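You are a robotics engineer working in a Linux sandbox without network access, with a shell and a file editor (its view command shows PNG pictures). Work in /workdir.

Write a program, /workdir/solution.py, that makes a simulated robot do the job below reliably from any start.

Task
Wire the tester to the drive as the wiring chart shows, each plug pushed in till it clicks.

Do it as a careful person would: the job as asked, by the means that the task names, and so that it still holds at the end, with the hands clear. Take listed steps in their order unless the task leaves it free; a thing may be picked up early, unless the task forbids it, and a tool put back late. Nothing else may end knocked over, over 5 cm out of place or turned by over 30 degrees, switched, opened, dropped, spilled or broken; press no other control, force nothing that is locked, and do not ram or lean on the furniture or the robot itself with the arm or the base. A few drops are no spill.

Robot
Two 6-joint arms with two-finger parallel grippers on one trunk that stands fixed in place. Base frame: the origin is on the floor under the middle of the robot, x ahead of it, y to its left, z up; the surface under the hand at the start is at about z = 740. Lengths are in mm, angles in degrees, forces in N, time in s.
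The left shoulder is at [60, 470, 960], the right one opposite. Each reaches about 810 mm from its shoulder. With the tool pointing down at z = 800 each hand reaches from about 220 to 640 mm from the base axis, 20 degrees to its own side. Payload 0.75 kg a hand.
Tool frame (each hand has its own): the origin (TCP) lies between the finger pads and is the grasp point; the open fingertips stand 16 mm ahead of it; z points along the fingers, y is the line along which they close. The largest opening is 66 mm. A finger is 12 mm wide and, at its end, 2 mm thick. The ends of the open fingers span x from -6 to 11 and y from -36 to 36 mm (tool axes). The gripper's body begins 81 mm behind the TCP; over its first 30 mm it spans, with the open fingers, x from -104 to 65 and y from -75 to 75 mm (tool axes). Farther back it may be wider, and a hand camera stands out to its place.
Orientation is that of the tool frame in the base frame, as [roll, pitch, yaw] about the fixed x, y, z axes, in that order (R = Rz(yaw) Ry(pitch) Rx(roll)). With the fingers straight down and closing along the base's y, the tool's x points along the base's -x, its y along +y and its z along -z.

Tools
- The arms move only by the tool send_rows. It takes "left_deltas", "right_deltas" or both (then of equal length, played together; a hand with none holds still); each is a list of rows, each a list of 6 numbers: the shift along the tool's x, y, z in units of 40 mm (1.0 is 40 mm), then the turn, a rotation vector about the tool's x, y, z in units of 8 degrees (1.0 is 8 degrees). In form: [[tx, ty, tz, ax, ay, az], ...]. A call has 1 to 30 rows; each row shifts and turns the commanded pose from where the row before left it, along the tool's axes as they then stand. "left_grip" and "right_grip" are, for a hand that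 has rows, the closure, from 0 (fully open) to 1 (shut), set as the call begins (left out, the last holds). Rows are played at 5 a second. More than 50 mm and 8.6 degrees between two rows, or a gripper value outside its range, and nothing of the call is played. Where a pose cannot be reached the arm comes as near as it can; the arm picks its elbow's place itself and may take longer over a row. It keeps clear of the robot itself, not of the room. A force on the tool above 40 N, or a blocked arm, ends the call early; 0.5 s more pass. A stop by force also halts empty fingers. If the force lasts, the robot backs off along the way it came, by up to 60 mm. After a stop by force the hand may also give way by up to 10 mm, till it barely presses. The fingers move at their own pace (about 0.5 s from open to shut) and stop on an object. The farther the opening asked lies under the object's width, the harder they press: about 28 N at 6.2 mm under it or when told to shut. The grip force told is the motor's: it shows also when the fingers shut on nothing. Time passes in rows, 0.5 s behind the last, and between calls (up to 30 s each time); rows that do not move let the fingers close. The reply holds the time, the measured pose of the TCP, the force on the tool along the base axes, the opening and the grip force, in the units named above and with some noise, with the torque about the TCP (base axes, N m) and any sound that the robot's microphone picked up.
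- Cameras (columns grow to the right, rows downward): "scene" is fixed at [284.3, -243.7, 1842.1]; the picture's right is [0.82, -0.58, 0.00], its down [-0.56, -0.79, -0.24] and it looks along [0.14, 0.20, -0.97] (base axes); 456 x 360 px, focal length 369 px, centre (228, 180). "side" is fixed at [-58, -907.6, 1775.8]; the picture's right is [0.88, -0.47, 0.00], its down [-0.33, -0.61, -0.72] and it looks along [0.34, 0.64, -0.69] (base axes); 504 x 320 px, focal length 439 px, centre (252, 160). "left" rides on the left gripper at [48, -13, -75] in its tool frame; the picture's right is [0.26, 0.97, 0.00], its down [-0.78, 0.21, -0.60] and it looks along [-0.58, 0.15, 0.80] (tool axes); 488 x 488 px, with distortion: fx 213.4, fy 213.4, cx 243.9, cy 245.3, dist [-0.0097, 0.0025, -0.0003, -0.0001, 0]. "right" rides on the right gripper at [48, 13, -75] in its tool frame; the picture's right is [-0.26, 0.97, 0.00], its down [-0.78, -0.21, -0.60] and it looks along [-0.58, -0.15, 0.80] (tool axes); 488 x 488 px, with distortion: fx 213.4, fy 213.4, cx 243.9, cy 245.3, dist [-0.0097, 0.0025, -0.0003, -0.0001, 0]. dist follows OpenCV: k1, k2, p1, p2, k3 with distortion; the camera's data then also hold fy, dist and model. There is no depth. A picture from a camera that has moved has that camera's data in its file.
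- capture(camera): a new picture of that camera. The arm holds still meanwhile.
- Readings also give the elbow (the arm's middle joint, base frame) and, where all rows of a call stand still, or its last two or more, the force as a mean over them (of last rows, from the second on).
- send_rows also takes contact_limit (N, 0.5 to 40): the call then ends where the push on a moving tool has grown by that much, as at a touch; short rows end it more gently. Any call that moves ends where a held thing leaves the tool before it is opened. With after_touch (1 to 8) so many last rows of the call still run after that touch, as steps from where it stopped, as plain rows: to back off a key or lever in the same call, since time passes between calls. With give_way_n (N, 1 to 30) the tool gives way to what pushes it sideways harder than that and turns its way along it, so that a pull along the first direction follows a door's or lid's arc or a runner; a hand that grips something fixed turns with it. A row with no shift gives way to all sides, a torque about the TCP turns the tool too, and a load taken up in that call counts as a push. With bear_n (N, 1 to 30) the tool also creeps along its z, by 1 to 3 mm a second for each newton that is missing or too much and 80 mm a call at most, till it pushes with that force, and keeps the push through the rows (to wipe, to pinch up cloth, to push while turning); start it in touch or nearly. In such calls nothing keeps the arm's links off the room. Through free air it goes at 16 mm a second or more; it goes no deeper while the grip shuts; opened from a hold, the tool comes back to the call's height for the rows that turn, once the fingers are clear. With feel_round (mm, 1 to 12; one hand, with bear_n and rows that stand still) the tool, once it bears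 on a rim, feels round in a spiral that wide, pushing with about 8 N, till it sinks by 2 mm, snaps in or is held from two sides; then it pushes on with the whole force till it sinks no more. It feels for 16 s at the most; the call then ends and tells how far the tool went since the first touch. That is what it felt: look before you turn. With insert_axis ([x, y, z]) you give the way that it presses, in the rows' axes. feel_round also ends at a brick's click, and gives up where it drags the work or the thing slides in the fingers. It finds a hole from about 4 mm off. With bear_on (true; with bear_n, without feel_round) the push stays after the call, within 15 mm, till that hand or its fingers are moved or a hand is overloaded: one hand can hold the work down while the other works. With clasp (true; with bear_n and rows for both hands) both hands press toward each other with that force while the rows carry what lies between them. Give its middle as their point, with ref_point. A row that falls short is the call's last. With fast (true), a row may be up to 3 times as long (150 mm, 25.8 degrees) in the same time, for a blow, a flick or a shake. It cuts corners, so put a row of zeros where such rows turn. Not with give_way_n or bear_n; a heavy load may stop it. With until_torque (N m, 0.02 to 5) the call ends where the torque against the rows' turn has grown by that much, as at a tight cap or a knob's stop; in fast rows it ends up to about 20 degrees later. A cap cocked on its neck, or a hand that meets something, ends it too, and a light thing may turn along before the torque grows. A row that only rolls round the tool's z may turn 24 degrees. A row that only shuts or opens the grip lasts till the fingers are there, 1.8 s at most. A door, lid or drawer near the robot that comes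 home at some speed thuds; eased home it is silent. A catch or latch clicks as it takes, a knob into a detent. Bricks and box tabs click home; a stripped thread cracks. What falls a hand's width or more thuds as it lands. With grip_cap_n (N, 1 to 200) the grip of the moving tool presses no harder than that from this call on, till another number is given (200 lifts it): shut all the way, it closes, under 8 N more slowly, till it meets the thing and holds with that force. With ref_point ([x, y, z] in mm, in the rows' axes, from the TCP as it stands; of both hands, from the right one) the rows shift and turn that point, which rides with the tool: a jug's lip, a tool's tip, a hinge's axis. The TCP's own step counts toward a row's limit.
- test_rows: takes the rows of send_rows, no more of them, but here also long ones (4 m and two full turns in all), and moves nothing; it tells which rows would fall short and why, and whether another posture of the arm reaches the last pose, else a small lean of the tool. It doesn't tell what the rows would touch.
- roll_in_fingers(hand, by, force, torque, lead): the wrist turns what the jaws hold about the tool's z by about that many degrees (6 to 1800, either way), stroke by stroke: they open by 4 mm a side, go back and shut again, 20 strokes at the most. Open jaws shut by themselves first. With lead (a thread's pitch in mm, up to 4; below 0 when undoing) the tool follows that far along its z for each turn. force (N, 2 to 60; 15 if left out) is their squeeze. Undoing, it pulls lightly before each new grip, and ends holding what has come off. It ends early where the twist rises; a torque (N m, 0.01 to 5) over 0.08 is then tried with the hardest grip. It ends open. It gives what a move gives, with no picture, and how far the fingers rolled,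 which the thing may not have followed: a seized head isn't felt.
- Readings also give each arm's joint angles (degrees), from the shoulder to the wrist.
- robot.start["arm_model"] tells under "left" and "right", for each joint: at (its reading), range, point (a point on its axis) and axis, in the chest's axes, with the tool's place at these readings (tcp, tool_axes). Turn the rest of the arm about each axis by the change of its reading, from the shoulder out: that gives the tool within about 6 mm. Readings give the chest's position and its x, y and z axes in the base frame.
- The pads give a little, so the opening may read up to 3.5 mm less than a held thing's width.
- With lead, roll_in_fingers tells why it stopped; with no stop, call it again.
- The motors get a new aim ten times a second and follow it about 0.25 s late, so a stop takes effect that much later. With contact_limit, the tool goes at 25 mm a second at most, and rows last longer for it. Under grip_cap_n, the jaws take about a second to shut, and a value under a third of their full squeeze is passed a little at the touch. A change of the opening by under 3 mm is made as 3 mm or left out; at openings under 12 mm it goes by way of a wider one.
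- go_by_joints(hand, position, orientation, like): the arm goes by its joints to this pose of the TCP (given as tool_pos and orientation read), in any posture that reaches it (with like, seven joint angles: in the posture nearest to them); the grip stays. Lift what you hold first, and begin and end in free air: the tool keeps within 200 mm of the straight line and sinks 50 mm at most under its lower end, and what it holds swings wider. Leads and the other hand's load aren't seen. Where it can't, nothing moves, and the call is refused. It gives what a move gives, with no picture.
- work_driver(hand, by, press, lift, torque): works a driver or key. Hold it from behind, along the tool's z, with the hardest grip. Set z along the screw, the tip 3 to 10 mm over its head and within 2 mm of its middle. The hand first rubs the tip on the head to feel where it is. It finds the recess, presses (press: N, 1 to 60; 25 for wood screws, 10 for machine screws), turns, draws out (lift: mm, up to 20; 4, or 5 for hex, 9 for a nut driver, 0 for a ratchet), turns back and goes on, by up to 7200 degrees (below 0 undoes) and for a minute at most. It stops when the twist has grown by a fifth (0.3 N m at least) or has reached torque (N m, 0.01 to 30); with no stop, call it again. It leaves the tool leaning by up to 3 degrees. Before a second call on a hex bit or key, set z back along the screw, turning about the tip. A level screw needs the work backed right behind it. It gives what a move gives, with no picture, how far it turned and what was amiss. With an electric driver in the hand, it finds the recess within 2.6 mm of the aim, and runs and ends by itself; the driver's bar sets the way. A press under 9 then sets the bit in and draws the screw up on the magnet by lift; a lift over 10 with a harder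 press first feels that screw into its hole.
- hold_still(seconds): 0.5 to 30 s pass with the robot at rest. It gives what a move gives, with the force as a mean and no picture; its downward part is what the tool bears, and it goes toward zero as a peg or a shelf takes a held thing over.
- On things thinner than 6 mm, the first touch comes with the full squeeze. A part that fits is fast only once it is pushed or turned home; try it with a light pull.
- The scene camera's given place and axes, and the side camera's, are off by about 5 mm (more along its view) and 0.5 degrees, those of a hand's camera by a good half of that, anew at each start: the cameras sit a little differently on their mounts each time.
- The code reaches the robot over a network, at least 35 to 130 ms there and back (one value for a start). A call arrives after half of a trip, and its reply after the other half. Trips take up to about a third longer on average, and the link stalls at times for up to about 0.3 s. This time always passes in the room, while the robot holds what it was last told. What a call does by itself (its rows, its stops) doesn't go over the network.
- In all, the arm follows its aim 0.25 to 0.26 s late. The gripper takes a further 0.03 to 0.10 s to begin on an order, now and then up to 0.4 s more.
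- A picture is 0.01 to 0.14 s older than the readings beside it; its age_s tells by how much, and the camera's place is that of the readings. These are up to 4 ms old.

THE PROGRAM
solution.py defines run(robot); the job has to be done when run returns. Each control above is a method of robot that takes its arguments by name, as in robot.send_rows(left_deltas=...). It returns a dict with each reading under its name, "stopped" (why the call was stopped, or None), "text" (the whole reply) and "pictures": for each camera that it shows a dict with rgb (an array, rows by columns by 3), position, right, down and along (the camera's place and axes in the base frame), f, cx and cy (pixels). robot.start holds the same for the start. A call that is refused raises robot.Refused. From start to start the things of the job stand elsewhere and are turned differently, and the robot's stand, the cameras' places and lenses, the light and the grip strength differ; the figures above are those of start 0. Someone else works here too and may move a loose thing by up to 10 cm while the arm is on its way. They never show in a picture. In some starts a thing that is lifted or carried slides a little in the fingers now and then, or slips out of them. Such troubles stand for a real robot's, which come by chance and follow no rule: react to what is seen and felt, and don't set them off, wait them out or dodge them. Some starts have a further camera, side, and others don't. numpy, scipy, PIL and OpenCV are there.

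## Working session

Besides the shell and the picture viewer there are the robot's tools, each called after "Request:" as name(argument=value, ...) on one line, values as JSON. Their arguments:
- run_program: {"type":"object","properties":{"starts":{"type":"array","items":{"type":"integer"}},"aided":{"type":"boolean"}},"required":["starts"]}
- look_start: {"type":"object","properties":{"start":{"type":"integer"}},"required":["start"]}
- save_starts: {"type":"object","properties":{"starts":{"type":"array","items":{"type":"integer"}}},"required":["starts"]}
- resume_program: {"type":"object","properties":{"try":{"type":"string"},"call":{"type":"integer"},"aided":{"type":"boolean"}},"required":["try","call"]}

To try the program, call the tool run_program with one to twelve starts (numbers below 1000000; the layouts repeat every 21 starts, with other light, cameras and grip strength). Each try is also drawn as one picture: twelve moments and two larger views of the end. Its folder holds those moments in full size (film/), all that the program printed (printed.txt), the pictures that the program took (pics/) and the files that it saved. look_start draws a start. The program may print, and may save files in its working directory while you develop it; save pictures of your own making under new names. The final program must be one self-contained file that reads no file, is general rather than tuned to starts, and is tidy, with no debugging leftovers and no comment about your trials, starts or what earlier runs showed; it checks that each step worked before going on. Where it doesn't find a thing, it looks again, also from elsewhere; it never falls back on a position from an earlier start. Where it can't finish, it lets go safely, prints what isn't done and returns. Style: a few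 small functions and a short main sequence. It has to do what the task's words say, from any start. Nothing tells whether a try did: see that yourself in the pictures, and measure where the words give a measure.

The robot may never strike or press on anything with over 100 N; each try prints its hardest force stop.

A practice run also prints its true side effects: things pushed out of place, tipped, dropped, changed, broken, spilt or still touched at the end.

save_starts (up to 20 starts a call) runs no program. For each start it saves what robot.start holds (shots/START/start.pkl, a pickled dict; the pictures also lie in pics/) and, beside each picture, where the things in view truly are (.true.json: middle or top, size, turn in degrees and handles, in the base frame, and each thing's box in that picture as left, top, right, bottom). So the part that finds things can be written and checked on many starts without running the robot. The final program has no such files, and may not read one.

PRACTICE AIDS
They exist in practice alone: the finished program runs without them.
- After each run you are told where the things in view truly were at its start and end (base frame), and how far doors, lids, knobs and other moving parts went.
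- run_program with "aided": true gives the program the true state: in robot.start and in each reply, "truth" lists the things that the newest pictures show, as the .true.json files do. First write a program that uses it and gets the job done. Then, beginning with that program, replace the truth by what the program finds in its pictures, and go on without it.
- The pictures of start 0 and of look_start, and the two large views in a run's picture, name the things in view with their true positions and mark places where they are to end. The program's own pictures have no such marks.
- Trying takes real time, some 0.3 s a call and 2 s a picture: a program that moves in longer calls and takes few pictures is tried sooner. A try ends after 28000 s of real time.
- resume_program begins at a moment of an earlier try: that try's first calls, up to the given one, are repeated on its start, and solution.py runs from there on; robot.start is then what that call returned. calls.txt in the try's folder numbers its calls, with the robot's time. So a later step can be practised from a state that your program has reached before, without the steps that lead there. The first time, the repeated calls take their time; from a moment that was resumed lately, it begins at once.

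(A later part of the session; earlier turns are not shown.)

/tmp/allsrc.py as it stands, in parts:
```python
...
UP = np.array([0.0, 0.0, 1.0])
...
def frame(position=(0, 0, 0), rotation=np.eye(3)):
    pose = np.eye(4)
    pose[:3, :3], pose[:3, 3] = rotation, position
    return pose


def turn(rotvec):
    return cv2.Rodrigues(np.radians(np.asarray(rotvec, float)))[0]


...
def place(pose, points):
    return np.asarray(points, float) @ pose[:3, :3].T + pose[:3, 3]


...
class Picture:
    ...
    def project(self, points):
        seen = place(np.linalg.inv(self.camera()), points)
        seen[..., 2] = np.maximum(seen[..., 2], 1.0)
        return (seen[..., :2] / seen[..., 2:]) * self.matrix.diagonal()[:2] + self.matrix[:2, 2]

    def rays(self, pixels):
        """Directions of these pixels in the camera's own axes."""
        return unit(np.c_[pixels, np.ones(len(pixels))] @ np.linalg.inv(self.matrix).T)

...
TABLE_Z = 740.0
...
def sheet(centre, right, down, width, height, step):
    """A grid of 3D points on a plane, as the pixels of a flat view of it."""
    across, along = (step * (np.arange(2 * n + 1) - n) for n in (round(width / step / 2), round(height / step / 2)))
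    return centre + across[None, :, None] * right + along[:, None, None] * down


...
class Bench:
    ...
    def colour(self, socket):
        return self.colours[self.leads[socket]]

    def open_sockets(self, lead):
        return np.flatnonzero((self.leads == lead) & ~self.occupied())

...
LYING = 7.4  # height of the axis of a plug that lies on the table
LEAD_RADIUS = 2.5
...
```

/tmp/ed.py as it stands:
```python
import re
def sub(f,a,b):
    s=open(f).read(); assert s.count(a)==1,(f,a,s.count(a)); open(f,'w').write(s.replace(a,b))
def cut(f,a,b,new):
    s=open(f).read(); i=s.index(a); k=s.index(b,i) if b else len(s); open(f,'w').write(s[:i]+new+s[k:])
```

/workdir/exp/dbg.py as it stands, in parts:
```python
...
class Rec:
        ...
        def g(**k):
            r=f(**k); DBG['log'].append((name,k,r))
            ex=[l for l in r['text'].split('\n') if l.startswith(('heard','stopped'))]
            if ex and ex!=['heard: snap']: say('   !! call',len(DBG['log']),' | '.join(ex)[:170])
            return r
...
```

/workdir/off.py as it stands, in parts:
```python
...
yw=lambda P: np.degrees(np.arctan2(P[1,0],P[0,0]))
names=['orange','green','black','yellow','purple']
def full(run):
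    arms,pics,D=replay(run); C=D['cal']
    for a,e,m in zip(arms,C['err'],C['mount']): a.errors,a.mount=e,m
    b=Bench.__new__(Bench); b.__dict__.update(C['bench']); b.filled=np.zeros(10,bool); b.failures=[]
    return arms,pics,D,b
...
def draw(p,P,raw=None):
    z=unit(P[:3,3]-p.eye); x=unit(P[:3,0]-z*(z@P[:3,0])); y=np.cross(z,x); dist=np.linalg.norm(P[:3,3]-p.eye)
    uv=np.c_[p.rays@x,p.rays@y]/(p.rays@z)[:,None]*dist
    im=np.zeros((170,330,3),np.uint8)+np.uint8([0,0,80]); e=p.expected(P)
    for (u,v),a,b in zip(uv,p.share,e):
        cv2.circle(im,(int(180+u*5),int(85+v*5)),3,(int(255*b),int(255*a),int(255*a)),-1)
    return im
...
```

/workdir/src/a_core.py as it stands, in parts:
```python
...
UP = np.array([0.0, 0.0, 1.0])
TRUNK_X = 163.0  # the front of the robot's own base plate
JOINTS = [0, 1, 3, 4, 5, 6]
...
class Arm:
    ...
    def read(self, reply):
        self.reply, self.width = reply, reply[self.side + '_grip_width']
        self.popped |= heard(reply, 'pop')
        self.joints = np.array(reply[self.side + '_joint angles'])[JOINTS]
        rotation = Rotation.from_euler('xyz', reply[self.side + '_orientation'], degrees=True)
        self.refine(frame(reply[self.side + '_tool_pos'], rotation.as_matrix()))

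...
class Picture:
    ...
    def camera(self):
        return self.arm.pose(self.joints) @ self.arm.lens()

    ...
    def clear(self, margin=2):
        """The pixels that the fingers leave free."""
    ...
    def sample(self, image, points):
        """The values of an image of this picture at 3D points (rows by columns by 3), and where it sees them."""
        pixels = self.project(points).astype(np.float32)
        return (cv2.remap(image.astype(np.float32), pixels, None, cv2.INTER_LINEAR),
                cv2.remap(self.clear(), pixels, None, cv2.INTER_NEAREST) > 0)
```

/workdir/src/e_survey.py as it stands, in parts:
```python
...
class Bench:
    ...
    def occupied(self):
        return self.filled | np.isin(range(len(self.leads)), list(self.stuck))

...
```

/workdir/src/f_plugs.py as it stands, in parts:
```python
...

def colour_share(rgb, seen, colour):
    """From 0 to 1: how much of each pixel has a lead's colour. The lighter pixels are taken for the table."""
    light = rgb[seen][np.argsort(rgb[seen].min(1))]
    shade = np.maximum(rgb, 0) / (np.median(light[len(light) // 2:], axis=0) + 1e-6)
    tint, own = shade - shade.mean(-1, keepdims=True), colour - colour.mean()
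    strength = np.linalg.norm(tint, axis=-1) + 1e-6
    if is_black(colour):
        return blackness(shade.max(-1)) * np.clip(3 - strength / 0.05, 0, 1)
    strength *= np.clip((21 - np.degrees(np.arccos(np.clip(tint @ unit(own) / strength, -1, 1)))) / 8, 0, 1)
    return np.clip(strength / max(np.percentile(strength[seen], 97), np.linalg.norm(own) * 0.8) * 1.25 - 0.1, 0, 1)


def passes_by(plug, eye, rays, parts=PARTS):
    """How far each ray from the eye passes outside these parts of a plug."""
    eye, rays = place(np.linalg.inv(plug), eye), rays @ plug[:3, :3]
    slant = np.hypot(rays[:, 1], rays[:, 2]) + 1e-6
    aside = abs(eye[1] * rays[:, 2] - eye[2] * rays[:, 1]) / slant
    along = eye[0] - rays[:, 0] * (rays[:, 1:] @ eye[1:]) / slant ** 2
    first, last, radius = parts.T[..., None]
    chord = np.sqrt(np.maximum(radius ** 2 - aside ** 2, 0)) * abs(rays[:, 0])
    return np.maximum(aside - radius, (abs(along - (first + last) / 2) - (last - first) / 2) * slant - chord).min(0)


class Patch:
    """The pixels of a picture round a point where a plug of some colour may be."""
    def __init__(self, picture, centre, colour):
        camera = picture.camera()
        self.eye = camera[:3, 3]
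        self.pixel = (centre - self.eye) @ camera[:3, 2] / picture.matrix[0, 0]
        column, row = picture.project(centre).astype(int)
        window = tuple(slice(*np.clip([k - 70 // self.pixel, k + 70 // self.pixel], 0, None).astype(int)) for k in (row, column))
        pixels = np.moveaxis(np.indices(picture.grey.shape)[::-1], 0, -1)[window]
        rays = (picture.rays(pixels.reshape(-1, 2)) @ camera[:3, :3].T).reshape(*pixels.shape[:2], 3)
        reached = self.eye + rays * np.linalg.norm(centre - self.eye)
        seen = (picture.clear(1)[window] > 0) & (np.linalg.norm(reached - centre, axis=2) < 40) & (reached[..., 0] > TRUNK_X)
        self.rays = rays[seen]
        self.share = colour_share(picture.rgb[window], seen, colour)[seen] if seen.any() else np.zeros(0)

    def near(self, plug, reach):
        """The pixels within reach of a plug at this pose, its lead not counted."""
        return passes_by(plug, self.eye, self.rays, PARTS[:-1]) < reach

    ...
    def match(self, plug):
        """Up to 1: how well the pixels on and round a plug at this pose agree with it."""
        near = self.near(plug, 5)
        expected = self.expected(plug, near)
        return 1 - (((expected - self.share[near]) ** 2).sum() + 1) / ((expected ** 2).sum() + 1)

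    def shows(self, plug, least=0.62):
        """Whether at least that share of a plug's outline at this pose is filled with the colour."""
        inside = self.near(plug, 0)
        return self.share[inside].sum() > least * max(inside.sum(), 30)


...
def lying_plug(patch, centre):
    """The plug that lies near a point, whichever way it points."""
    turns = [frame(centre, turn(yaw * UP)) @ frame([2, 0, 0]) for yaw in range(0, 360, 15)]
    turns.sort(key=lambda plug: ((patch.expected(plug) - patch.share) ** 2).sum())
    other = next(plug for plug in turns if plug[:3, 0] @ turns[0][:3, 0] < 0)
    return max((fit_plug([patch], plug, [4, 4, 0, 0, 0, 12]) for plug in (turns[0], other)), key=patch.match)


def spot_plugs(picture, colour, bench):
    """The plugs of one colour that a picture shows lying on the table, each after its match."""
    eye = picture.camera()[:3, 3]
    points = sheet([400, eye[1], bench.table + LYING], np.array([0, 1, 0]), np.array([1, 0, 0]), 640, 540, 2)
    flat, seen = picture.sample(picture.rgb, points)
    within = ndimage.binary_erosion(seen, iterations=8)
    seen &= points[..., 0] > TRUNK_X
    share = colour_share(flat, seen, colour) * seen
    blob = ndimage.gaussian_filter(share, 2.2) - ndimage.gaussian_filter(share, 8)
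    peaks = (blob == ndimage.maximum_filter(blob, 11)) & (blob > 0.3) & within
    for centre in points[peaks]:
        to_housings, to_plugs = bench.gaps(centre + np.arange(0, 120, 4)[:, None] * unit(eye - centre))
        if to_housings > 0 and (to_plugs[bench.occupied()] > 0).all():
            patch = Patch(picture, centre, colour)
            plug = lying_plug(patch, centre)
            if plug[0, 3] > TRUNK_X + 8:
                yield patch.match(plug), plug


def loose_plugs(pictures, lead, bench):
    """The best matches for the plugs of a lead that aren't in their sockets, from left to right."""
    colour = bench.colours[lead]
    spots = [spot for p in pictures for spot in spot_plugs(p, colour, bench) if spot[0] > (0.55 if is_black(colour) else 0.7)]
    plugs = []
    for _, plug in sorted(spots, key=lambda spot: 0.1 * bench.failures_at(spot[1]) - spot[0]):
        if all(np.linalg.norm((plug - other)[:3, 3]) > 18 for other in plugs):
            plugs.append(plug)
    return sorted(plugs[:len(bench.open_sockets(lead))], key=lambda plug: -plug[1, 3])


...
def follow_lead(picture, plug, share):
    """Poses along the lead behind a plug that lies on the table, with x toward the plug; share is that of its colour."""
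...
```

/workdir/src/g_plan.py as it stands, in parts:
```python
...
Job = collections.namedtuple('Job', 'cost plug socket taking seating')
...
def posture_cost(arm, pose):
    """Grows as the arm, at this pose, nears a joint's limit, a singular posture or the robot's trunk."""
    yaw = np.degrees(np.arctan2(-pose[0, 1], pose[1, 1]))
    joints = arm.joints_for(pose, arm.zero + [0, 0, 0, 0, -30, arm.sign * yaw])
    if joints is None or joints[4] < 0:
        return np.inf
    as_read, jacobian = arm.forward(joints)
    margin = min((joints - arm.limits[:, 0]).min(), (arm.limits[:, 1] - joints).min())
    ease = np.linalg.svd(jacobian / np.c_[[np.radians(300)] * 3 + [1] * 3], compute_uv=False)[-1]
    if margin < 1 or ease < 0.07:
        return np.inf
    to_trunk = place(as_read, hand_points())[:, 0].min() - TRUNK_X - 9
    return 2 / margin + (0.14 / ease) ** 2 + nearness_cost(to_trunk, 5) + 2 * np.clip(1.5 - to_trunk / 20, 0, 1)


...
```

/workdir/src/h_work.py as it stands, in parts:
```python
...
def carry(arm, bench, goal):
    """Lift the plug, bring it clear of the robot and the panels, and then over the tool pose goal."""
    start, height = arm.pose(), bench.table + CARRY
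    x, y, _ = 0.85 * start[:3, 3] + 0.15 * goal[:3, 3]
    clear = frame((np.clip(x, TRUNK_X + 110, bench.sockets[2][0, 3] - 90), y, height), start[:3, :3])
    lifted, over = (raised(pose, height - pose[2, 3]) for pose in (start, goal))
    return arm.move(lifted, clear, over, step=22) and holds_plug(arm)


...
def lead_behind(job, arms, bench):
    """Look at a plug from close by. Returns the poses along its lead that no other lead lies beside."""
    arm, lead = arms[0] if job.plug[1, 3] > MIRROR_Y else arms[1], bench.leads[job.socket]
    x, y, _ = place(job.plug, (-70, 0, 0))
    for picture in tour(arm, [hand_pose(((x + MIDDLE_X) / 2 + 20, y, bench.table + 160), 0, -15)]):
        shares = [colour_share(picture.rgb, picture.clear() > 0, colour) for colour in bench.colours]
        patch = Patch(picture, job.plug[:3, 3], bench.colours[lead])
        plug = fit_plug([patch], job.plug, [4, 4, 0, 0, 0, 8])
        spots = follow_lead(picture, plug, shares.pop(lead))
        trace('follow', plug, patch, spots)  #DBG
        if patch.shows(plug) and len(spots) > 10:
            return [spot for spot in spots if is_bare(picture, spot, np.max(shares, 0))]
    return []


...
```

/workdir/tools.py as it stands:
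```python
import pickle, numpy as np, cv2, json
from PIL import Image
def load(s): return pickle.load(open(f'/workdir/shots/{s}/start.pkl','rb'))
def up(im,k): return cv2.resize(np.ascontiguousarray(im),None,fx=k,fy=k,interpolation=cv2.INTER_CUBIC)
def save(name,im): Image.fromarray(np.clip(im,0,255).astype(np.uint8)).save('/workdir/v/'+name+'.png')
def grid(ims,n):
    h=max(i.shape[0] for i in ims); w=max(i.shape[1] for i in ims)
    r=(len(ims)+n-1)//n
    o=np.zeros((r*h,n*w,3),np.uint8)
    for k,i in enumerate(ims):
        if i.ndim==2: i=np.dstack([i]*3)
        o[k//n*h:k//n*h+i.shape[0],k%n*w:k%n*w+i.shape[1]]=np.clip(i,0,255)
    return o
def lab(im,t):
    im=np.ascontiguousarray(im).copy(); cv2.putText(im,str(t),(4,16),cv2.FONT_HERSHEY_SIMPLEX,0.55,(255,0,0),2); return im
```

```bash
cd /workdir && export OMP_NUM_THREADS=1 && cat > /tmp/a.py <<'EOF'
exec(open('/tmp/ed.py').read())
A,E,F,P,H='src/a_core.py','src/e_survey.py','src/f_plugs.py','src/g_plan.py','src/h_work.py'
sub(A,"TRUNK_X = 163.0  # the front of the robot's own base plate","TRUNK_X = 172.0  # the front of the robot's own base plate")
sub(P,".min() - TRUNK_X - 9",".min() - TRUNK_X")
sub(H,"TRUNK_X + 110","TRUNK_X + 100")
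sub(F,"def passes_by(",'''@functools.lru_cache(16)
def trunk_edge(picture):
    """The x at which a picture shows the robot's dark base plate to meet the table."""
    points = sheet([TRUNK_X, picture.camera()[1, 3], TABLE_Z], (0, 1, 0), (1, 0, 0), 300, 50, 1)
    flat, seen = picture.sample(picture.grey, points)
    if seen.all(0).sum() > 40:
        rise = np.gradient(ndimage.grey_closing(np.median(np.log(flat[:, seen.all(0)] + 10), 1), 9))
        if rise.max() > 0.1:
            return points[rise.argmax(), 0, 0]
    return TRUNK_X - 8


def off_trunk(picture, points):
    """Whether a picture shows these points before the table and not before the base plate."""
    eye = picture.camera()[:3, 3]
    sight = points - eye
    return eye[0] + sight[..., 0] * (TABLE_Z - eye[2]) / sight[..., 2] > trunk_edge(picture) + 1.5


def passes_by(''')
sub(F,"(reached[..., 0] > TRUNK_X)","off_trunk(picture, reached)")
sub(F,"    seen &= points[..., 0] > TRUNK_X\n","    seen &= off_trunk(picture, points)\n")
sub(F,"if plug[0, 3] > TRUNK_X + 8:","if off_trunk(picture, plug[:3, 3]):")
sub(F,"def spot_plugs(picture, colour, bench):\n    \"\"\"The plugs of one colour that","def spot_plugs(picture, lead, bench):\n    \"\"\"The plugs of one lead that")
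sub(F,"    eye = picture.camera()[:3, 3]\n    points = sheet([400,","    eye, colour = picture.camera()[:3, 3], bench.colours[lead]\n    points = sheet([400,")
sub(F,"(to_plugs[bench.occupied()] > 0).all()","(to_plugs > 10 * (bench.leads == lead))[bench.occupied()].all()")
sub(F,"spot_plugs(p, colour, bench)","spot_plugs(p, lead, bench)")
sub(H,"if patch.shows(plug) and len(spots) > 10:","if patch.shows(plug, 0.5) and len(spots) > 10:")
EOF
python3 /tmp/a.py && cat > /tmp/a.py <<'EOF'
from off import *
for run in ('022_start40','022_start37','021_start19'):
    arms,pics,D,b=full(run)
    jobs=[n for n in D['notes'] if n[1]=='job']
    for k in sorted({0,3,7,len(jobs)//2+3,len(jobs)-3,len(jobs)-2,len(jobs)-1}):
        if k>=len(jobs): continue
        n=jobs[k]; b.filled=n[3]; b.stuck={}
        ps=[p for p in pics if n[0]-24<=p.call<n[0] and p.call>=D['cal']['calls'] and p.camera()[2,3]>1000]
        sp=sorted([s for p in ps for s in spot_plugs(p,2,b)],key=lambda s:-s[0])
        T=[t for p in ps for t in p.truth or [] if t['name']=='black plug' and t['centre'][2]<760]
        print(run[4:],n[0],len(ps),'true',{(round(t['centre'][0]),round(t['centre'][1])) for t in T},*['%.2f(%.0f,%.0f,%.0f)'%(m,*P[:2,3],yw(P)) for m,P in sp[:5]])
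    for i,n in enumerate(D['notes']):
        if n[1]=='lead' and n[0] in(652,840,1054,1178,561,645):
            job=[m for m in D['notes'][:i] if m[1]=='job'][-1]; J=Job(*job[2]); p=[p for p in pics if job[0]<=p.call<n[0]][-1]
            patch=Patch(p,J.plug[:3,3],b.colours[2]); plug=lying_plug(patch,J.plug[:3,3]); ins=patch.near(plug,0)
            print('  close',n[0],plug[:2,3],'%.0f m%.2f fill %.2f'%(yw(plug),patch.match(plug),patch.share[ins].mean()),len(follow_lead(p,plug,colour_share(p.rgb,p.clear()>0,b.colours[2]))),trunk_edge(p))
EOF
./py /tmp/a.py | cut -c1-200
```

```text
start40 102 6 true {(229, 323), (181, -290)} 0.93(237,315,87) 0.89(237,315,86) 0.83(179,528,92) 0.60(186,-284,-101) 0.43(235,261,-91)
start40 242 5 true {(229, 323), (181, -290)} 0.91(237,315,87) 0.89(237,315,86) 0.66(186,-283,-96) 0.42(208,-119,79) 0.42(212,-35,98)
start40 429 4 true {(229, 323), (181, -290)} 0.91(237,316,86) 0.90(237,315,86) 0.89(237,316,86) 0.67(186,-283,-95) 0.43(212,4,85)
start40 837 6 true {(178, -287)} 0.82(179,527,92) 0.66(183,-279,-98) 0.46(396,72,171) 0.44(202,-35,94) 0.44(432,52,-13)
start40 1175 6 true {(178, -287)} 0.81(179,527,90) 0.70(184,-279,-100) 0.44(204,-42,93) 0.43(206,-107,-91) 0.43(409,57,-21)
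start40 1198 4 true {(178, -287)} 0.85(185,-279,-96) 0.80(180,530,93) 0.77(187,-279,-97) 0.45(217,25,61) 0.44(206,-90,-88)
start40 1219 5 true {(178, -287)} 0.83(186,-281,-95) 0.43(202,-199,-96) 0.42(222,19,-124) 0.42(284,86,23) 0.42(213,6,68)
  close 652 [ 184.06 -278.5 ] -95 m0.72 fill 0.80 24 171.0
  close 840 [ 183.63 -279.61] -95 m0.83 fill 0.82 23 175.0
  close 1054 [ 183.45 -279.61] -96 m0.83 fill 0.77 21 177.0
  close 1178 [ 183.39 -279.03] -95 m0.81 fill 0.83 23 175.0
start37 102 6 true {(380, 316), (181, -239)} 0.91(373,314,80) 0.79(163,531,93) 0.54(180,-231,-93) 0.53(169,-261,53) 0.45(310,-26,56)
start37 254 4 true {(380, 316), (181, -239)} 0.89(374,314,80) 0.63(182,-232,-90) 0.61(181,-219,-96) 0.43(200,-130,59) 0.42(211,-113,59)
start37 440 4 true {(178, -254)} 0.83(183,-248,-122) 0.44(420,105,133) 0.44(301,-24,74) 0.43(280,-79,59) 0.43(291,-65,-105)
start37 642 5 true {(178, -255)} 0.87(183,-248,-121) 0.45(312,10,71) 0.43(416,91,-65) 0.43(299,-33,-105) 0.42(273,-102,-116)
start37 737 5 true {(178, -255)} 0.91(183,-249,-121) 0.43(212,-208,52) 0.42(313,11,70) 0.42(301,-27,-105) 0.42(337,124,69)
start37 768 4 true {(178, -254)} 0.86(184,-248,-123) 0.44(316,36,-99) 0.44(421,103,136) 0.44(407,133,111) 0.44(276,-108,62)
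start37 801 6 true {(272, -187)} 0.90(278,-183,-154) 0.85(275,-183,-153) 0.83(275,-183,-153) 0.78(162,531,93) 0.44(313,46,-67)
  close 561 [ 182.45 -247.38] -123 m0.72 fill 0.87 24 166.0
  close 645 [ 181.36 -247.99] -123 m0.72 fill 0.87 24 166.0
start19 96 6 true {(229, 323), (181, -290)} 0.83(236,316,86) 0.82(236,316,86) 0.82(236,315,86) 0.59(184,-285,-100) 0.43(206,-147,-95)
start19 217 6 true {(229, 323), (181, -290)} 0.88(235,316,86) 0.87(235,316,86) 0.86(235,316,86) 0.83(236,316,86) 0.82(236,315,86)
start19 379 6 true {(229, 323), (181, -290)} 0.88(235,316,86) 0.88(235,316,86) 0.85(236,316,86) 0.83(235,317,86) 0.82(235,316,86)
start19 751 10 true {(182, -289)} 0.69(186,-283,-102) 0.68(186,-283,-100) 0.65(180,-292,-108) 0.45(442,49,-13) 0.44(192,-236,-94)
start19 820 10 true {(182, -289)} 0.67(178,-296,-110) 0.64(184,-286,-105) 0.62(186,-283,-100) 0.46(197,-200,81) 0.44(396,72,169)
start19 863 10 true {(182, -289)} 0.67(178,-295,-110) 0.62(185,-283,-101) 0.58(185,-282,-98) 0.44(417,55,-18) 0.43(395,74,175)
start19 876 10 true {(182, -289)} 0.71(186,-283,-102) 0.67(178,-295,-110) 0.58(185,-282,-98) 0.44(417,55,-18) 0.44(395,59,-25)
```

```bash
cd /workdir && export OMP_NUM_THREADS=1 && rm -f v/a.png && cat > /tmp/a.py <<'EOF'
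from off import *
ims=[]
for run in ('022_start40','022_start37'):
    arms,pics,D,b=full(run); b.stuck={}
    ps=[p for p in pics if D['cal']['calls']<=p.call<102 and p.camera()[2,3]>1000]
    for p in ps:
        for m,P in spot_plugs(p,2,b):
            if P[1,3]>500 and m>0.5:
                print(trunk_edge(p),P[:3,3],p.camera()[:3,3])
                c=p.project(P[:3,3]).astype(int); crop=np.pad(p.rgb,((60,60),(60,60),(0,0)))[c[1]:c[1]+120,c[0]:c[0]+120]
                ims.append(np.vstack([cv2.resize(np.uint8(255*(crop/255)**0.6),(330,330),interpolation=cv2.INTER_CUBIC),draw(Patch(p,P[:3,3],b.colours[2]),P)]))
cv2.imwrite('v/a.png',grid(ims,len(ims))[...,::-1])
EOF
./py /tmp/a.py | cut -c1-200
```

```text
166.0 [179.05 527.68 751.38] [ 344.98  381.76 1062.48]
152.0 [162.7  531.4  748.06] [ 344.18  383.44 1062.83]
```

View /workdir/v/a.png

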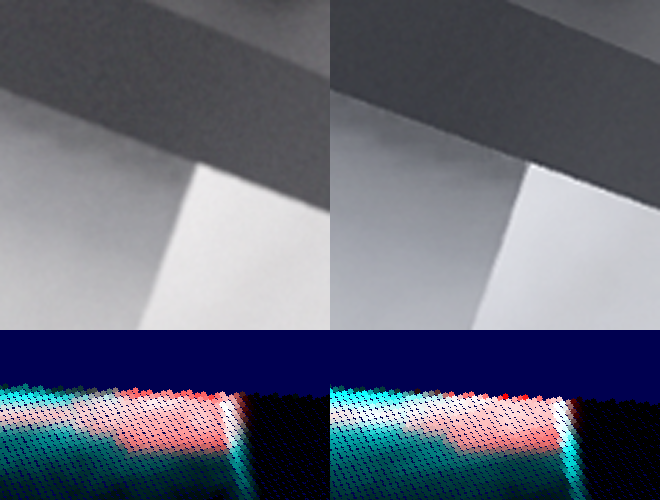

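```bash
cd /workdir && export OMP_NUM_THREADS=1 && cat > /tmp/a.py <<'EOF'
exec(open('/tmp/ed.py').read())
F='src/f_plugs.py'
cut(F,"def colour_share","    tint, own",'''def colour_share(rgb, seen, colour, skip=0.5):
    """From 0 to 1: how much of each pixel has a lead's colour. All but the darkest share, skip, count as table."""
    light = rgb[seen][np.argsort(rgb[seen].min(1))]
    shade = np.maximum(rgb, 0) / (np.median(light[int(skip * len(light)):], axis=0) + 1e-6)
''')
sub(F,"colour_share(flat, seen, colour) * seen","colour_share(flat, seen, colour, 0.15) * seen")
EOF
python3 /tmp/a.py && cat > exp/spot_test.py <<'EOF'
from off import *
import os
# for each run: true loose plugs not found, and false candidates above the threshold
for run in sys.argv[1:]:
    arms,pics,D,b=full(run)
    jobs=[n for n in D['notes'] if n[1]=='job']; o=[]; low=[]
    for k in sorted({0,2,4,6,8,9}):
        if k>=len(jobs): continue
        n=jobs[k]; b.filled=n[3]; b.stuck={}
        ps=[p for p in pics if n[0]-24<=p.call<n[0] and p.call>=D['cal']['calls'] and p.camera()[2,3]>1000]
        for lead in range(5):
            if not len(b.open_sockets(lead)): continue
            sp=sorted([s for p in ps for s in spot_plugs(p,lead,b)],key=lambda s:-s[0])
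            T={tuple(t['centre'][:2]) for p in ps for t in p.truth or [] if t['name']==names[lead]+' plug' and t['centre'][2]<765}
            th=0.55 if lead==2 else 0.7
            for t in T:
                m=max([m for m,P in sp if np.linalg.norm(P[:2,3]-t)<24]+[0])
                if m<th+0.05: o.append('j%d low %s(%.0f,%.0f)%.2f'%(k,names[lead][:3],*t,m))
            for m,P in sp:
                if m>th-0.05 and all(np.linalg.norm(P[:2,3]-t)>24 for t in T): o.append('j%d FALSE %s(%.0f,%.0f)%.2f'%(k,names[lead][:3],*P[:2,3],m))
    print(run[4:],'; '.join(o)[:420],flush=True)
EOF
(./py exp/spot_test.py 022_start{40,37,20,12,24} > /tmp/p1.txt 2>&1 & ./py exp/spot_test.py 022_start{29,30,31,32,39} > /tmp/p2.txt 2>&1; wait; cat /tmp/p1.txt /tmp/p2.txt)
```

```text
start40 j0 low bla(181,-290)0.60; j0 FALSE bla(178,528)0.83; j0 FALSE yel(184,-766)0.85; j0 FALSE yel(253,-766)0.75; j0 FALSE yel(298,-767)0.74; j0 FALSE yel(317,-767)0.73; j2 FALSE gre(424,-322)0.67; j2 FALSE yel(185,-815)0.88; j2 FALSE yel(232,-815)0.76; j2 FALSE yel(280,-815)0.73; j2 FALSE yel(290,-816)0.71; j2 FALSE yel(417,-336)0.68; j2 FALSE yel(399,-304)0.67; j4 FALSE bla(178,527)0.81; j8 low bla(181,-290)0.59; j8 FAL
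start37 j0 low bla(181,-239)0.54; j0 FALSE bla(163,531)0.79; j0 FALSE yel(183,-767)0.85; j0 FALSE yel(252,-766)0.75; j2 FALSE yel(185,-812)0.87; j2 FALSE yel(272,-811)0.74; j2 FALSE yel(240,-812)0.74; j2 FALSE yel(288,-811)0.73; j2 FALSE yel(279,-811)0.72; j4 low bla(181,-239)0.52; j4 FALSE bla(162,531)0.78; j8 FALSE ora(403,-278)0.69; j8 FALSE bla(162,532)0.79; j9 FALSE bla(165,533)0.80
start20 j0 FALSE bla(173,482)0.79; j0 FALSE bla(514,-98)0.58; j2 FALSE ora(402,-268)0.73; j2 FALSE bla(512,-97)0.68; j2 FALSE yel(183,-830)0.87; j2 FALSE yel(240,-829)0.74; j2 FALSE yel(261,-829)0.73; j2 FALSE yel(306,-828)0.73; j4 FALSE bla(172,482)0.80; j4 FALSE bla(513,-96)0.69; j6 FALSE ora(380,-257)0.71; j6 FALSE bla(513,-97)0.70; j8 FALSE bla(173,483)0.81; j9 FALSE bla(173,486)0.84; j9 FALSE bla(498,-215)0.69
start12 j0 FALSE ora(470,-331)0.66; j0 FALSE yel(188,-768)0.84; j0 FALSE yel(272,-768)0.73; j0 FALSE yel(300,-768)0.73; j0 FALSE yel(316,-768)0.72; j2 low ora(509,92)0.00; j2 FALSE bla(202,-412)0.72; j2 FALSE yel(189,-817)0.85; j2 FALSE yel(252,-817)0.72; j2 FALSE yel(276,-817)0.72; j2 FALSE yel(298,-817)0.70; j4 FALSE yel(187,-767)0.85; j4 FALSE yel(276,-767)0.73; j4 FALSE yel(269,-767)0.72; j4 FALSE yel(312,-767)0.71; j6 F
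start24 j0 FALSE bla(558,-48)0.56; j0 FALSE yel(181,-764)0.84; j0 FALSE yel(268,-765)0.74; j0 FALSE yel(302,-765)0.73; j0 FALSE yel(331,-765)0.70; j2 FALSE bla(198,-410)0.54; j2 FALSE yel(183,-809)0.85; j2 FALSE yel(252,-810)0.74; j2 FALSE yel(280,-810)0.73; j2 FALSE yel(300,-810)0.71; j2 FALSE yel(293,-810)0.70; j2 FALSE yel(526,-338)0.67; j4 FALSE ora(441,114)0.67; j4 FALSE bla(556,-49)0.53; j4 FALSE yel(181,-763)0.84; j4 
start29 j0 FALSE ora(405,-399)0.68; j0 FALSE bla(187,434)0.75; j2 FALSE ora(221,-847)0.70; j2 FALSE ora(288,-847)0.67; j2 FALSE yel(192,-846)0.86; j2 FALSE yel(270,-846)0.73; j2 FALSE yel(288,-846)0.73; j4 FALSE bla(187,432)0.71; j6 FALSE ora(278,-851)0.69; j6 FALSE ora(238,-851)0.67; j6 FALSE ora(282,-850)0.66; j8 FALSE bla(186,433)0.78
start30 j0 FALSE gre(431,185)0.66; j0 FALSE yel(183,-738)0.86; j0 FALSE yel(248,-739)0.74; j0 FALSE yel(294,-740)0.74; j2 FALSE yel(172,-783)0.87; j2 FALSE yel(472,-670)0.86; j2 FALSE yel(435,-669)0.77; j2 FALSE yel(413,-669)0.76; j2 FALSE yel(373,-668)0.74; j2 FALSE yel(209,-784)0.73; j2 FALSE yel(247,-784)0.72; j2 FALSE yel(335,-668)0.72; j4 FALSE bla(496,-79)0.53; j4 FALSE yel(183,-738)0.85; j4 FALSE yel(227,-739)0.74; j4
start31 j0 FALSE yel(175,-773)0.84; j0 FALSE yel(248,-773)0.73; j0 FALSE yel(290,-773)0.73; j0 FALSE yel(318,-774)0.72; j2 FALSE yel(177,-819)0.86; j2 FALSE yel(234,-819)0.73; j2 FALSE yel(254,-819)0.72; j2 FALSE yel(260,-820)0.72
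start32 j0 FALSE bla(169,435)0.85; j2 FALSE yel(175,-845)0.83; j2 FALSE yel(227,-844)0.73; j2 FALSE yel(275,-844)0.72; j2 FALSE yel(288,-844)0.72; j2 FALSE yel(306,-844)0.71; j4 FALSE bla(169,434)0.86; j8 FALSE bla(170,435)0.86
start39 j0 FALSE bla(171,482)0.85; j0 FALSE bla(263,-312)0.55; j2 FALSE bla(263,-312)0.55; j2 FALSE bla(268,-294)0.53; j2 FALSE yel(175,-832)0.87; j2 FALSE yel(251,-832)0.73; j2 FALSE yel(275,-833)0.71; j2 FALSE yel(321,-833)0.70; j4 FALSE bla(171,481)0.86; j4 FALSE bla(264,-310)0.56; j4 FALSE bla(270,-289)0.52; j6 FALSE bla(263,-313)0.56; j8 FALSE bla(169,481)0.86; j9 low pur(340,-295)0.00
```

```bash
cd /workdir && export OMP_NUM_THREADS=1 && rm -f v/a.png && cat > /tmp/a.py <<'EOF'
from off import *
ys=[t['centre'][1] for f in glob.glob('shots/*/pics/*.true.json') for t in json.load(open(f))['things'] if 'plug' in t['name']]
print(min(ys),max(ys))
ims=[]
for run in ('022_start30','022_start29','022_start32','022_start12','022_start20'):
    arms,pics,D,b=full(run)
    ps=[p for p in pics if D['cal']['calls']<=p.call and p.camera()[2,3]>1000][:6]
    row=[]
    for p in (ps[3],ps[4],ps[1],ps[0]):
        eye=p.camera()[:3,3]
        pts=sheet([400,eye[1],b.table],np.array([0,1,0]),np.array([1,0,0]),640,540,2); f,s=p.sample(p.rgb,pts); row.append(np.uint8(f*s[...,None])[:200])
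    ims.append(np.hstack(row))
cv2.imwrite('v/a.png',np.vstack(ims)[...,::-1])
EOF
./py /tmp/a.py | cut -c1-200
```

```text
-625.0 447.0
```

View /workdir/v/a.png

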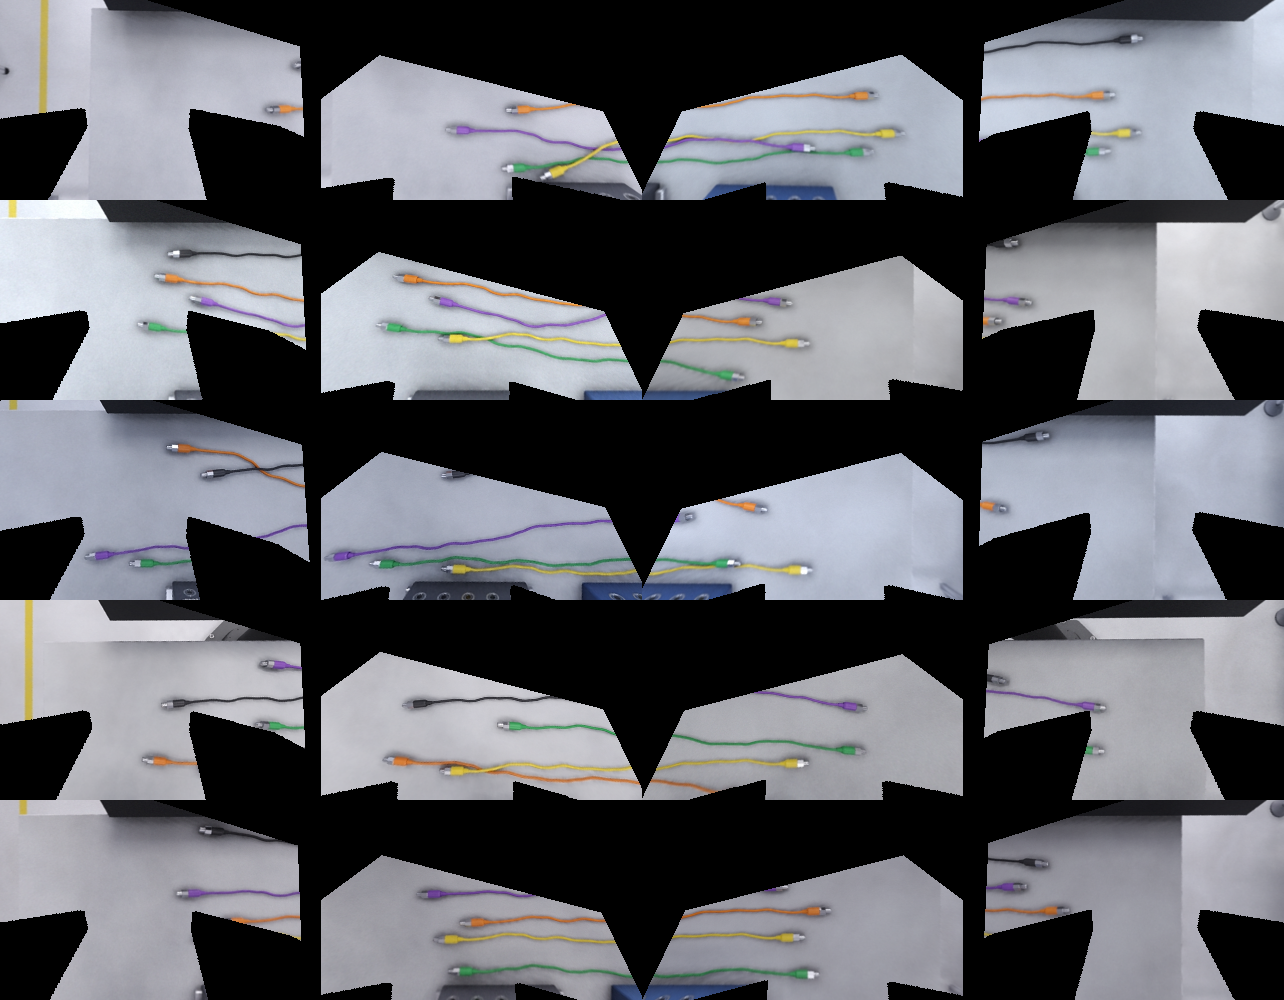

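```bash
cd /workdir && export OMP_NUM_THREADS=1 && cat > /tmp/a.py <<'EOF'
from off import *
out=[]
NOSE=np.array([(13,22,6.5),(22,32,4)])
for run in sys.argv[2:]:
    arms,pics,D,b=full(run)
    jobs=[n for n in D['notes'] if n[1]=='job']
    for k in sorted({0,2,3,5,6,8,9}):
        if k>=len(jobs): continue
        n=jobs[k]; b.filled=n[3]; b.stuck={}
        ps=[p for p in pics if n[0]-24<=p.call<n[0] and p.call>=D['cal']['calls'] and p.camera()[2,3]>1000]
        for lead in range(5):
            if not len(b.open_sockets(lead)): continue
            T={tuple(t['centre'][:2]) for p in ps for t in p.truth or [] if t['name']==names[lead]+' plug' and t['centre'][2]<765}
            for p in ps:
                for m,P in spot_plugs(p,lead,b):
                    if m<0.45: continue
                    pa=Patch(p,P[:3,3],b.colours[lead]); nose=passes_by(P,pa.eye,pa.rays,NOSE)<0
                    px=p.project(pa.eye+100*pa.rays[nose]).round().astype(int); g=np.log(p.grey[px[:,1],px[:,0]]+10.)
                    d=min([np.linalg.norm(P[:2,3]-t) for t in T]+[999])
                    out.append((run[4:],k,lead,m,d,P[0,3],P[1,3],yw(P),nose.sum()*pa.pixel**2,pa.share[nose].mean() if nose.any() else 0,g.std() if nose.any() else 0))
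pickle.dump(out,open(sys.argv[1],'wb'))
EOF
(./py /tmp/a.py /tmp/n1.pkl 022_start{40,37,20,12,24} > /tmp/p1.txt 2>&1 & ./py /tmp/a.py /tmp/n2.pkl 022_start{29,30,31,32,39} > /tmp/p2.txt 2>&1; wait; cat /tmp/p1.txt /tmp/p2.txt); cat > /tmp/b.py <<'EOF'
import pickle,numpy as np
np.set_printoptions(precision=2,suppress=True,linewidth=160)
O=pickle.load(open('/tmp/n1.pkl','rb'))+pickle.load(open('/tmp/n2.pkl','rb')); A=np.array([o[1:] for o in O])
for name,sel in (('colour',A[:,1]!=2),('black',A[:,1]==2)):
    th=0.55 if name=='black' else 0.7
    for t,s in (('true',A[:,3]<16),('false',A[:,3]>24)):
        B=A[sel&s&(A[:,2]>th)]; print(name,t,len(B))
        for j,n in ((2,'match'),(7,'area'),(8,'share'),(9,'std')): print('   ',n,np.percentile(B[:,j],[0,2,10,50,90,98,100]))
for o in O:
    if o[4]>24 and o[3]>(0.55 if o[2]==2 else 0.7) and o[10]>0.05 and o[9]<0.5 and o[8]>80: print(o[0],np.array(o[1:]))
EOF
python3 /tmp/b.py | head -60
```

```text
colour true 380
    match [0.88 0.91 0.95 0.98 0.99 0.99 0.99]
    area [139.25 193.91 210.59 245.62 305.63 339.52 370.82]
    share [0.   0.   0.   0.05 0.21 0.31 0.39]
    std [0.05 0.1  0.12 0.19 0.33 0.44 0.59]
colour false 102
    match [0.7  0.71 0.72 0.74 0.86 0.87 0.88]
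    area [  0.     0.03  19.13 240.67 278.72 311.87 315.5 ]
    share [0.   0.   0.17 0.9  0.94 0.96 1.  ]
    std [0.   0.   0.01 0.02 0.06 0.13 0.43]
black true 215
    match [0.56 0.64 0.73 0.86 0.92 0.94 0.95]
    area [ 49.42 197.13 221.92 267.92 309.75 351.55 366.71]
    share [0.   0.   0.01 0.14 0.36 0.52 0.69]
    std [0.11 0.16 0.2  0.3  0.5  0.61 0.85]
black false 36
    match [0.55 0.56 0.59 0.74 0.84 0.86 0.86]
    area [145.44 156.49 194.64 268.41 364.62 376.27 383.16]
    share [0.   0.   0.01 0.06 0.26 0.56 0.82]
    std [0.04 0.04 0.08 0.19 0.43 0.48 0.49]
start40 [  0.     2.     0.83 210.82 178.45 527.67  93.75 232.21   0.13   0.27]
start40 [  5.     2.     0.81 212.57 179.86 529.82  94.   161.22   0.09   0.21]
start40 [  8.     2.     0.8  210.37 177.84 527.05  94.42 206.88   0.17   0.31]
start40 [  8.     2.     0.6  421.94 529.44 -52.05   2.86 145.44   0.45   0.31]
start37 [  0.     2.     0.79 306.01 162.65 531.4   92.86 240.77   0.17   0.33]
start37 [  8.     2.     0.79 786.97 161.92 531.81  91.25 235.24   0.14   0.3 ]
start37 [  9.     2.     0.8  788.51 164.63 533.39  93.01 194.72   0.12   0.26]
start20 [  0.     2.     0.79 289.38 172.72 482.43  87.5  287.78   0.08   0.22]
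start20 [  0.     2.     0.58 398.05 513.52 -97.66 178.52 361.3    0.11   0.44]
start20 [  2.     2.     0.68 396.73 512.01 -97.22 178.7  372.88   0.1    0.42]
start20 [  5.     2.     0.83 292.93 172.18 485.98  92.01 194.55   0.01   0.07]
start20 [   5.      2.      0.72  361.26  498.8  -215.25   80.68  216.12    0.      0.12]
start20 [   6.      0.      0.71  498.12  379.6  -257.24  153.01  223.36    0.17    0.11]
start20 [  6.     2.     0.7  397.14 512.91 -96.99 179.86 383.16   0.11   0.43]
start20 [  8.     2.     0.81 289.42 172.85 482.52  84.44 292.74   0.07   0.2 ]
start20 [  9.     2.     0.84 889.71 172.79 485.59  89.8  225.84   0.02   0.08]
start20 [   9.      2.      0.69  364.08  497.93 -214.58   82.86  233.77    0.      0.11]
start12 [   2.      2.      0.72  145.48  201.61 -411.74  -26.47  295.53    0.06    0.31]
start12 [   3.      2.      0.77  143.13  200.45 -419.06  -12.22  275.3     0.02    0.17]
start12 [   3.      3.      0.75  744.07  198.48 -513.09    3.5   292.64    0.07    0.15]
start12 [   5.      0.      0.75  370.41  455.8  -277.41   23.25  234.47    0.39    0.1 ]
start12 [   5.      2.      0.72  171.94  201.02 -367.18   -8.77  268.27    0.01    0.11]
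start12 [   6.      2.      0.71  144.57  202.2  -412.56  -25.74  294.36    0.04    0.26]
start12 [   8.      0.      0.71  424.38  391.14 -232.37  -85.52  210.31    0.1     0.43]
start24 [  0.     2.     0.56 419.74 558.26 -47.68 177.72 367.93   0.08   0.48]
start24 [   3.      2.      0.78  108.67  194.33 -418.51  -11.15  272.92    0.01    0.14]
start24 [   3.      3.      0.74  377.29  192.07 -511.19    3.37  296.67    0.06    0.13]
start24 [   3.      3.      0.75  376.01  193.38 -511.38    1.55  300.89    0.02    0.12]
start24 [   5.      2.      0.62   65.17  195.31 -368.24  -12.93  267.54    0.01    0.11]
start24 [   6.      2.      0.6   101.15  197.15 -411.54  -28.78  296.96    0.02    0.17]
start24 [  8.     2.     0.68 420.24 559.72 -46.73 178.25 373.32   0.13   0.49]
start24 [   9.      2.      0.63   67.88  194.93 -367.64  -11.99  268.54    0.01    0.11]
start29 [  0.     2.     0.75 288.16 186.78 433.52  87.25 272.57   0.04   0.13]
start29 [  8.     2.     0.78 288.17 186.12 433.49  88.95 262.04   0.04   0.14]
start30 [   2.      3.      0.86  467.09  472.1  -670.08   -0.19  189.7     0.22    0.08]
start30 [  5.     2.     0.63 273.16 495.23 -75.81  83.69 188.52   0.03   0.18]
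start30 [   6.      3.      0.86  469.06  468.8  -670.06    0.2   193.19    0.18    0.07]
start39 [  0.     2.     0.85 265.05 171.28 482.14  86.92 280.91   0.02   0.09]
start39 [   2.      2.      0.55   69.01  263.28 -312.04 -112.34  338.36    0.35    0.34]
start39 [   6.      2.      0.56   68.27  262.67 -312.62 -112.48  337.34    0.37    0.34]
```

```bash
cd /workdir && export OMP_NUM_THREADS=1 && cat > /tmp/a.py <<'EOF'
from off import *
out=[]
def steps(picture,plug,share,n):
    spot=plug@frame((-22,0,LEAD_RADIUS-LYING)); o=[]
    for _ in range(n):
        bends=[spot@frame(rotation=turn(a*UP)) for a in range(-32,33,4)]
        marks=[(-back,aside,0) for aside in (0,-7,7) for back in (6,10,14,18)]
        v,seen=picture.sample(share,np.array([place(b,marks) for b in bends]))
        v=(v*seen).reshape(-1,3,4); thin=(v[:,0]-v[:,1:].max(1)).mean(1)
        spot=bends[thin.argmax()]@frame((-10,0,0)); o.append(thin.max())
    return o
for run in sys.argv[2:]:
    arms,pics,D,b=full(run)
    jobs=[n for n in D['notes'] if n[1]=='job']
    for k in sorted({0,2,3,5,6,8,9,len(jobs)-1}):
        if k>=len(jobs): continue
        n=jobs[k]; b.filled=n[3]; b.stuck={}
        ps=[p for p in pics if n[0]-24<=p.call<n[0] and p.call>=D['cal']['calls'] and p.camera()[2,3]>1000]
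        for lead in range(5):
            if not len(b.open_sockets(lead)): continue
            T={tuple(t['centre'][:2]) for p in ps for t in p.truth or [] if t['name']==names[lead]+' plug' and t['centre'][2]<765}
            for p in ps:
                sh=colour_share(p.rgb,p.clear()>0,b.colours[lead],0.3)
                for m,P in spot_plugs(p,lead,b):
                    if m<0.5: continue
                    d=min([np.linalg.norm(P[:2,3]-t) for t in T]+[999])
                    out.append((run[4:],k,lead,m,d,P[0,3],P[1,3],yw(P),*steps(p,P,sh,6)))
pickle.dump(out,open(sys.argv[1],'wb'))
EOF
(./py /tmp/a.py /tmp/n1.pkl 022_start{40,37,20,12,24} > /tmp/p1.txt 2>&1 & ./py /tmp/a.py /tmp/n2.pkl 022_start{29,30,31,32,39} > /tmp/p2.txt 2>&1; wait; cat /tmp/p1.txt /tmp/p2.txt); cat > /tmp/b.py <<'EOF'
import pickle,numpy as np
np.set_printoptions(precision=2,suppress=True,linewidth=160)
O=pickle.load(open('/tmp/n1.pkl','rb'))+pickle.load(open('/tmp/n2.pkl','rb')); A=np.array([o[1:] for o in O])
for name,sel in (('colour',A[:,1]!=2),('black',A[:,1]==2)):
    th=0.5 if name=='black' else 0.7
    for t,s in (('true',A[:,3]<16),('false',A[:,3]>24)):
        B=A[sel&s&(A[:,2]>th)]; print(name,t,len(B))
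        for j in (2,4,6): print('   thin',j,np.percentile(B[:,7:7+j].mean(1),[0,2,5,10,25,50,90,98,100]))
for o in O:
    if o[2]==2 and (o[4]>24 and o[3]>0.55 and np.mean(o[8:12])>0.2 or o[4]<16 and o[5]<200 and o[1]<3): print(o[0],np.array(o[1:]))
EOF
python3 /tmp/b.py | head -40
```

```text
colour true 386
   thin 2 [0.   0.   0.62 0.83 0.97 1.   1.   1.   1.  ]
   thin 4 [0.   0.   0.34 0.81 0.98 1.   1.   1.   1.  ]
   thin 6 [0.   0.   0.23 0.59 0.97 1.   1.   1.   1.  ]
colour false 113
   thin 2 [0.   0.   0.01 0.03 0.05 0.07 0.23 0.75 0.99]
   thin 4 [0.   0.   0.02 0.04 0.07 0.11 0.31 0.7  0.99]
   thin 6 [0.   0.   0.02 0.05 0.08 0.13 0.34 0.75 0.99]
black true 225
   thin 2 [0.   0.23 0.51 0.7  0.9  0.98 1.   1.   1.  ]
   thin 4 [0.   0.28 0.49 0.76 0.92 0.98 1.   1.   1.  ]
   thin 6 [0.   0.19 0.54 0.73 0.92 0.98 1.   1.   1.  ]
black false 46
   thin 2 [-0.08 -0.07 -0.07 -0.04  0.02  0.28  0.98  1.    1.  ]
   thin 4 [-0.04 -0.03 -0.03 -0.02  0.01  0.27  0.97  1.    1.  ]
   thin 6 [-0.04 -0.02 -0.02 -0.    0.02  0.23  0.88  1.    1.  ]
start40 [  0.     2.     0.83 210.82 178.45 527.67  93.75   0.22   0.39   0.36   0.36   0.3    0.32]
start40 [   0.      2.      0.6     7.91  185.98 -283.86 -100.58    0.22    0.39    0.6     0.75    0.83    0.95]
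start40 [   2.      2.      0.7     7.59  185.91 -284.21 -101.1     0.42    0.59    0.69    0.83    0.92    0.99]
start40 [  8.     2.     0.8  210.37 177.84 527.05  94.42   0.32   0.3    0.36   0.4    0.28   0.38]
start37 [  0.     2.     0.79 306.01 162.65 531.4   92.86   0.35   0.42   0.48   0.47   0.5    0.41]
start37 [   0.      2.      0.54    8.33  180.37 -230.7   -92.74    0.13    0.25    0.38    0.55    0.75    0.89]
start37 [   2.      2.      0.64    7.26  181.54 -231.76  -93.72    0.18    0.35    0.51    0.68    0.83    0.95]
start37 [  8.     2.     0.79 786.97 161.92 531.81  91.25   0.4    0.43   0.55   0.47   0.46   0.46]
start37 [  9.     2.     0.8  788.51 164.63 533.39  93.01   0.32   0.3    0.4    0.31   0.38   0.28]
start37 [ 17.     2.     0.78 726.81 161.66 531.39  93.57   0.4    0.44   0.49   0.46   0.45   0.4 ]
start20 [  0.     2.     0.79 289.38 172.72 482.43  87.5    0.21   0.33   0.36   0.43   0.3    0.4 ]
start20 [   0.      2.      0.86    6.76  195.89 -400.47  -94.8     0.72    0.89    0.95    0.97    1.      0.99]
start20 [   0.      2.      0.93    6.84  195.43 -400.09  -95.69    0.59    0.75    0.85    0.9     0.95    0.99]
start20 [   2.      2.      0.86    7.55  195.1  -399.11  -95.73    0.64    0.79    0.86    0.94    0.99    0.99]
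start20 [  2.     2.     0.68 396.73 512.01 -97.22 178.7    0.32   0.43   0.3    0.11   0.08   0.02]
start20 [   2.      2.      0.92    6.17  194.87 -400.54  -97.17    0.56    0.72    0.85    0.94    0.96    0.98]
start20 [   3.      2.      0.62   32.26  197.31 -374.18  -97.42    0.97    0.95    0.96    0.98    0.99    0.96]
start20 [   5.      2.      0.72  361.26  498.8  -215.25   80.68    0.3     0.35    0.32    0.31    0.1     0.  ]
start20 [  8.     2.     0.81 289.42 172.85 482.52  84.44   0.33   0.33   0.45   0.4    0.31   0.4 ]
start20 [   9.      2.      0.69  364.08  497.93 -214.58   82.86    0.31    0.26    0.19    0.25    0.1     0.03]
start24 [  0.     2.     0.56 419.74 558.26 -47.68 177.72   0.24   0.34   0.3    0.23   0.13   0.06]
start24 [  8.     2.     0.68 420.24 559.72 -46.73 178.25   0.33   0.34   0.39   0.39   0.17   0.2 ]
start29 [  0.     2.     0.75 288.16 186.78 433.52  87.25   0.19   0.22   0.38   0.27   0.31   0.25]
start29 [  8.     2.     0.78 288.17 186.12 433.49  88.95   0.21   0.25   0.25   0.27   0.33   0.24]
```

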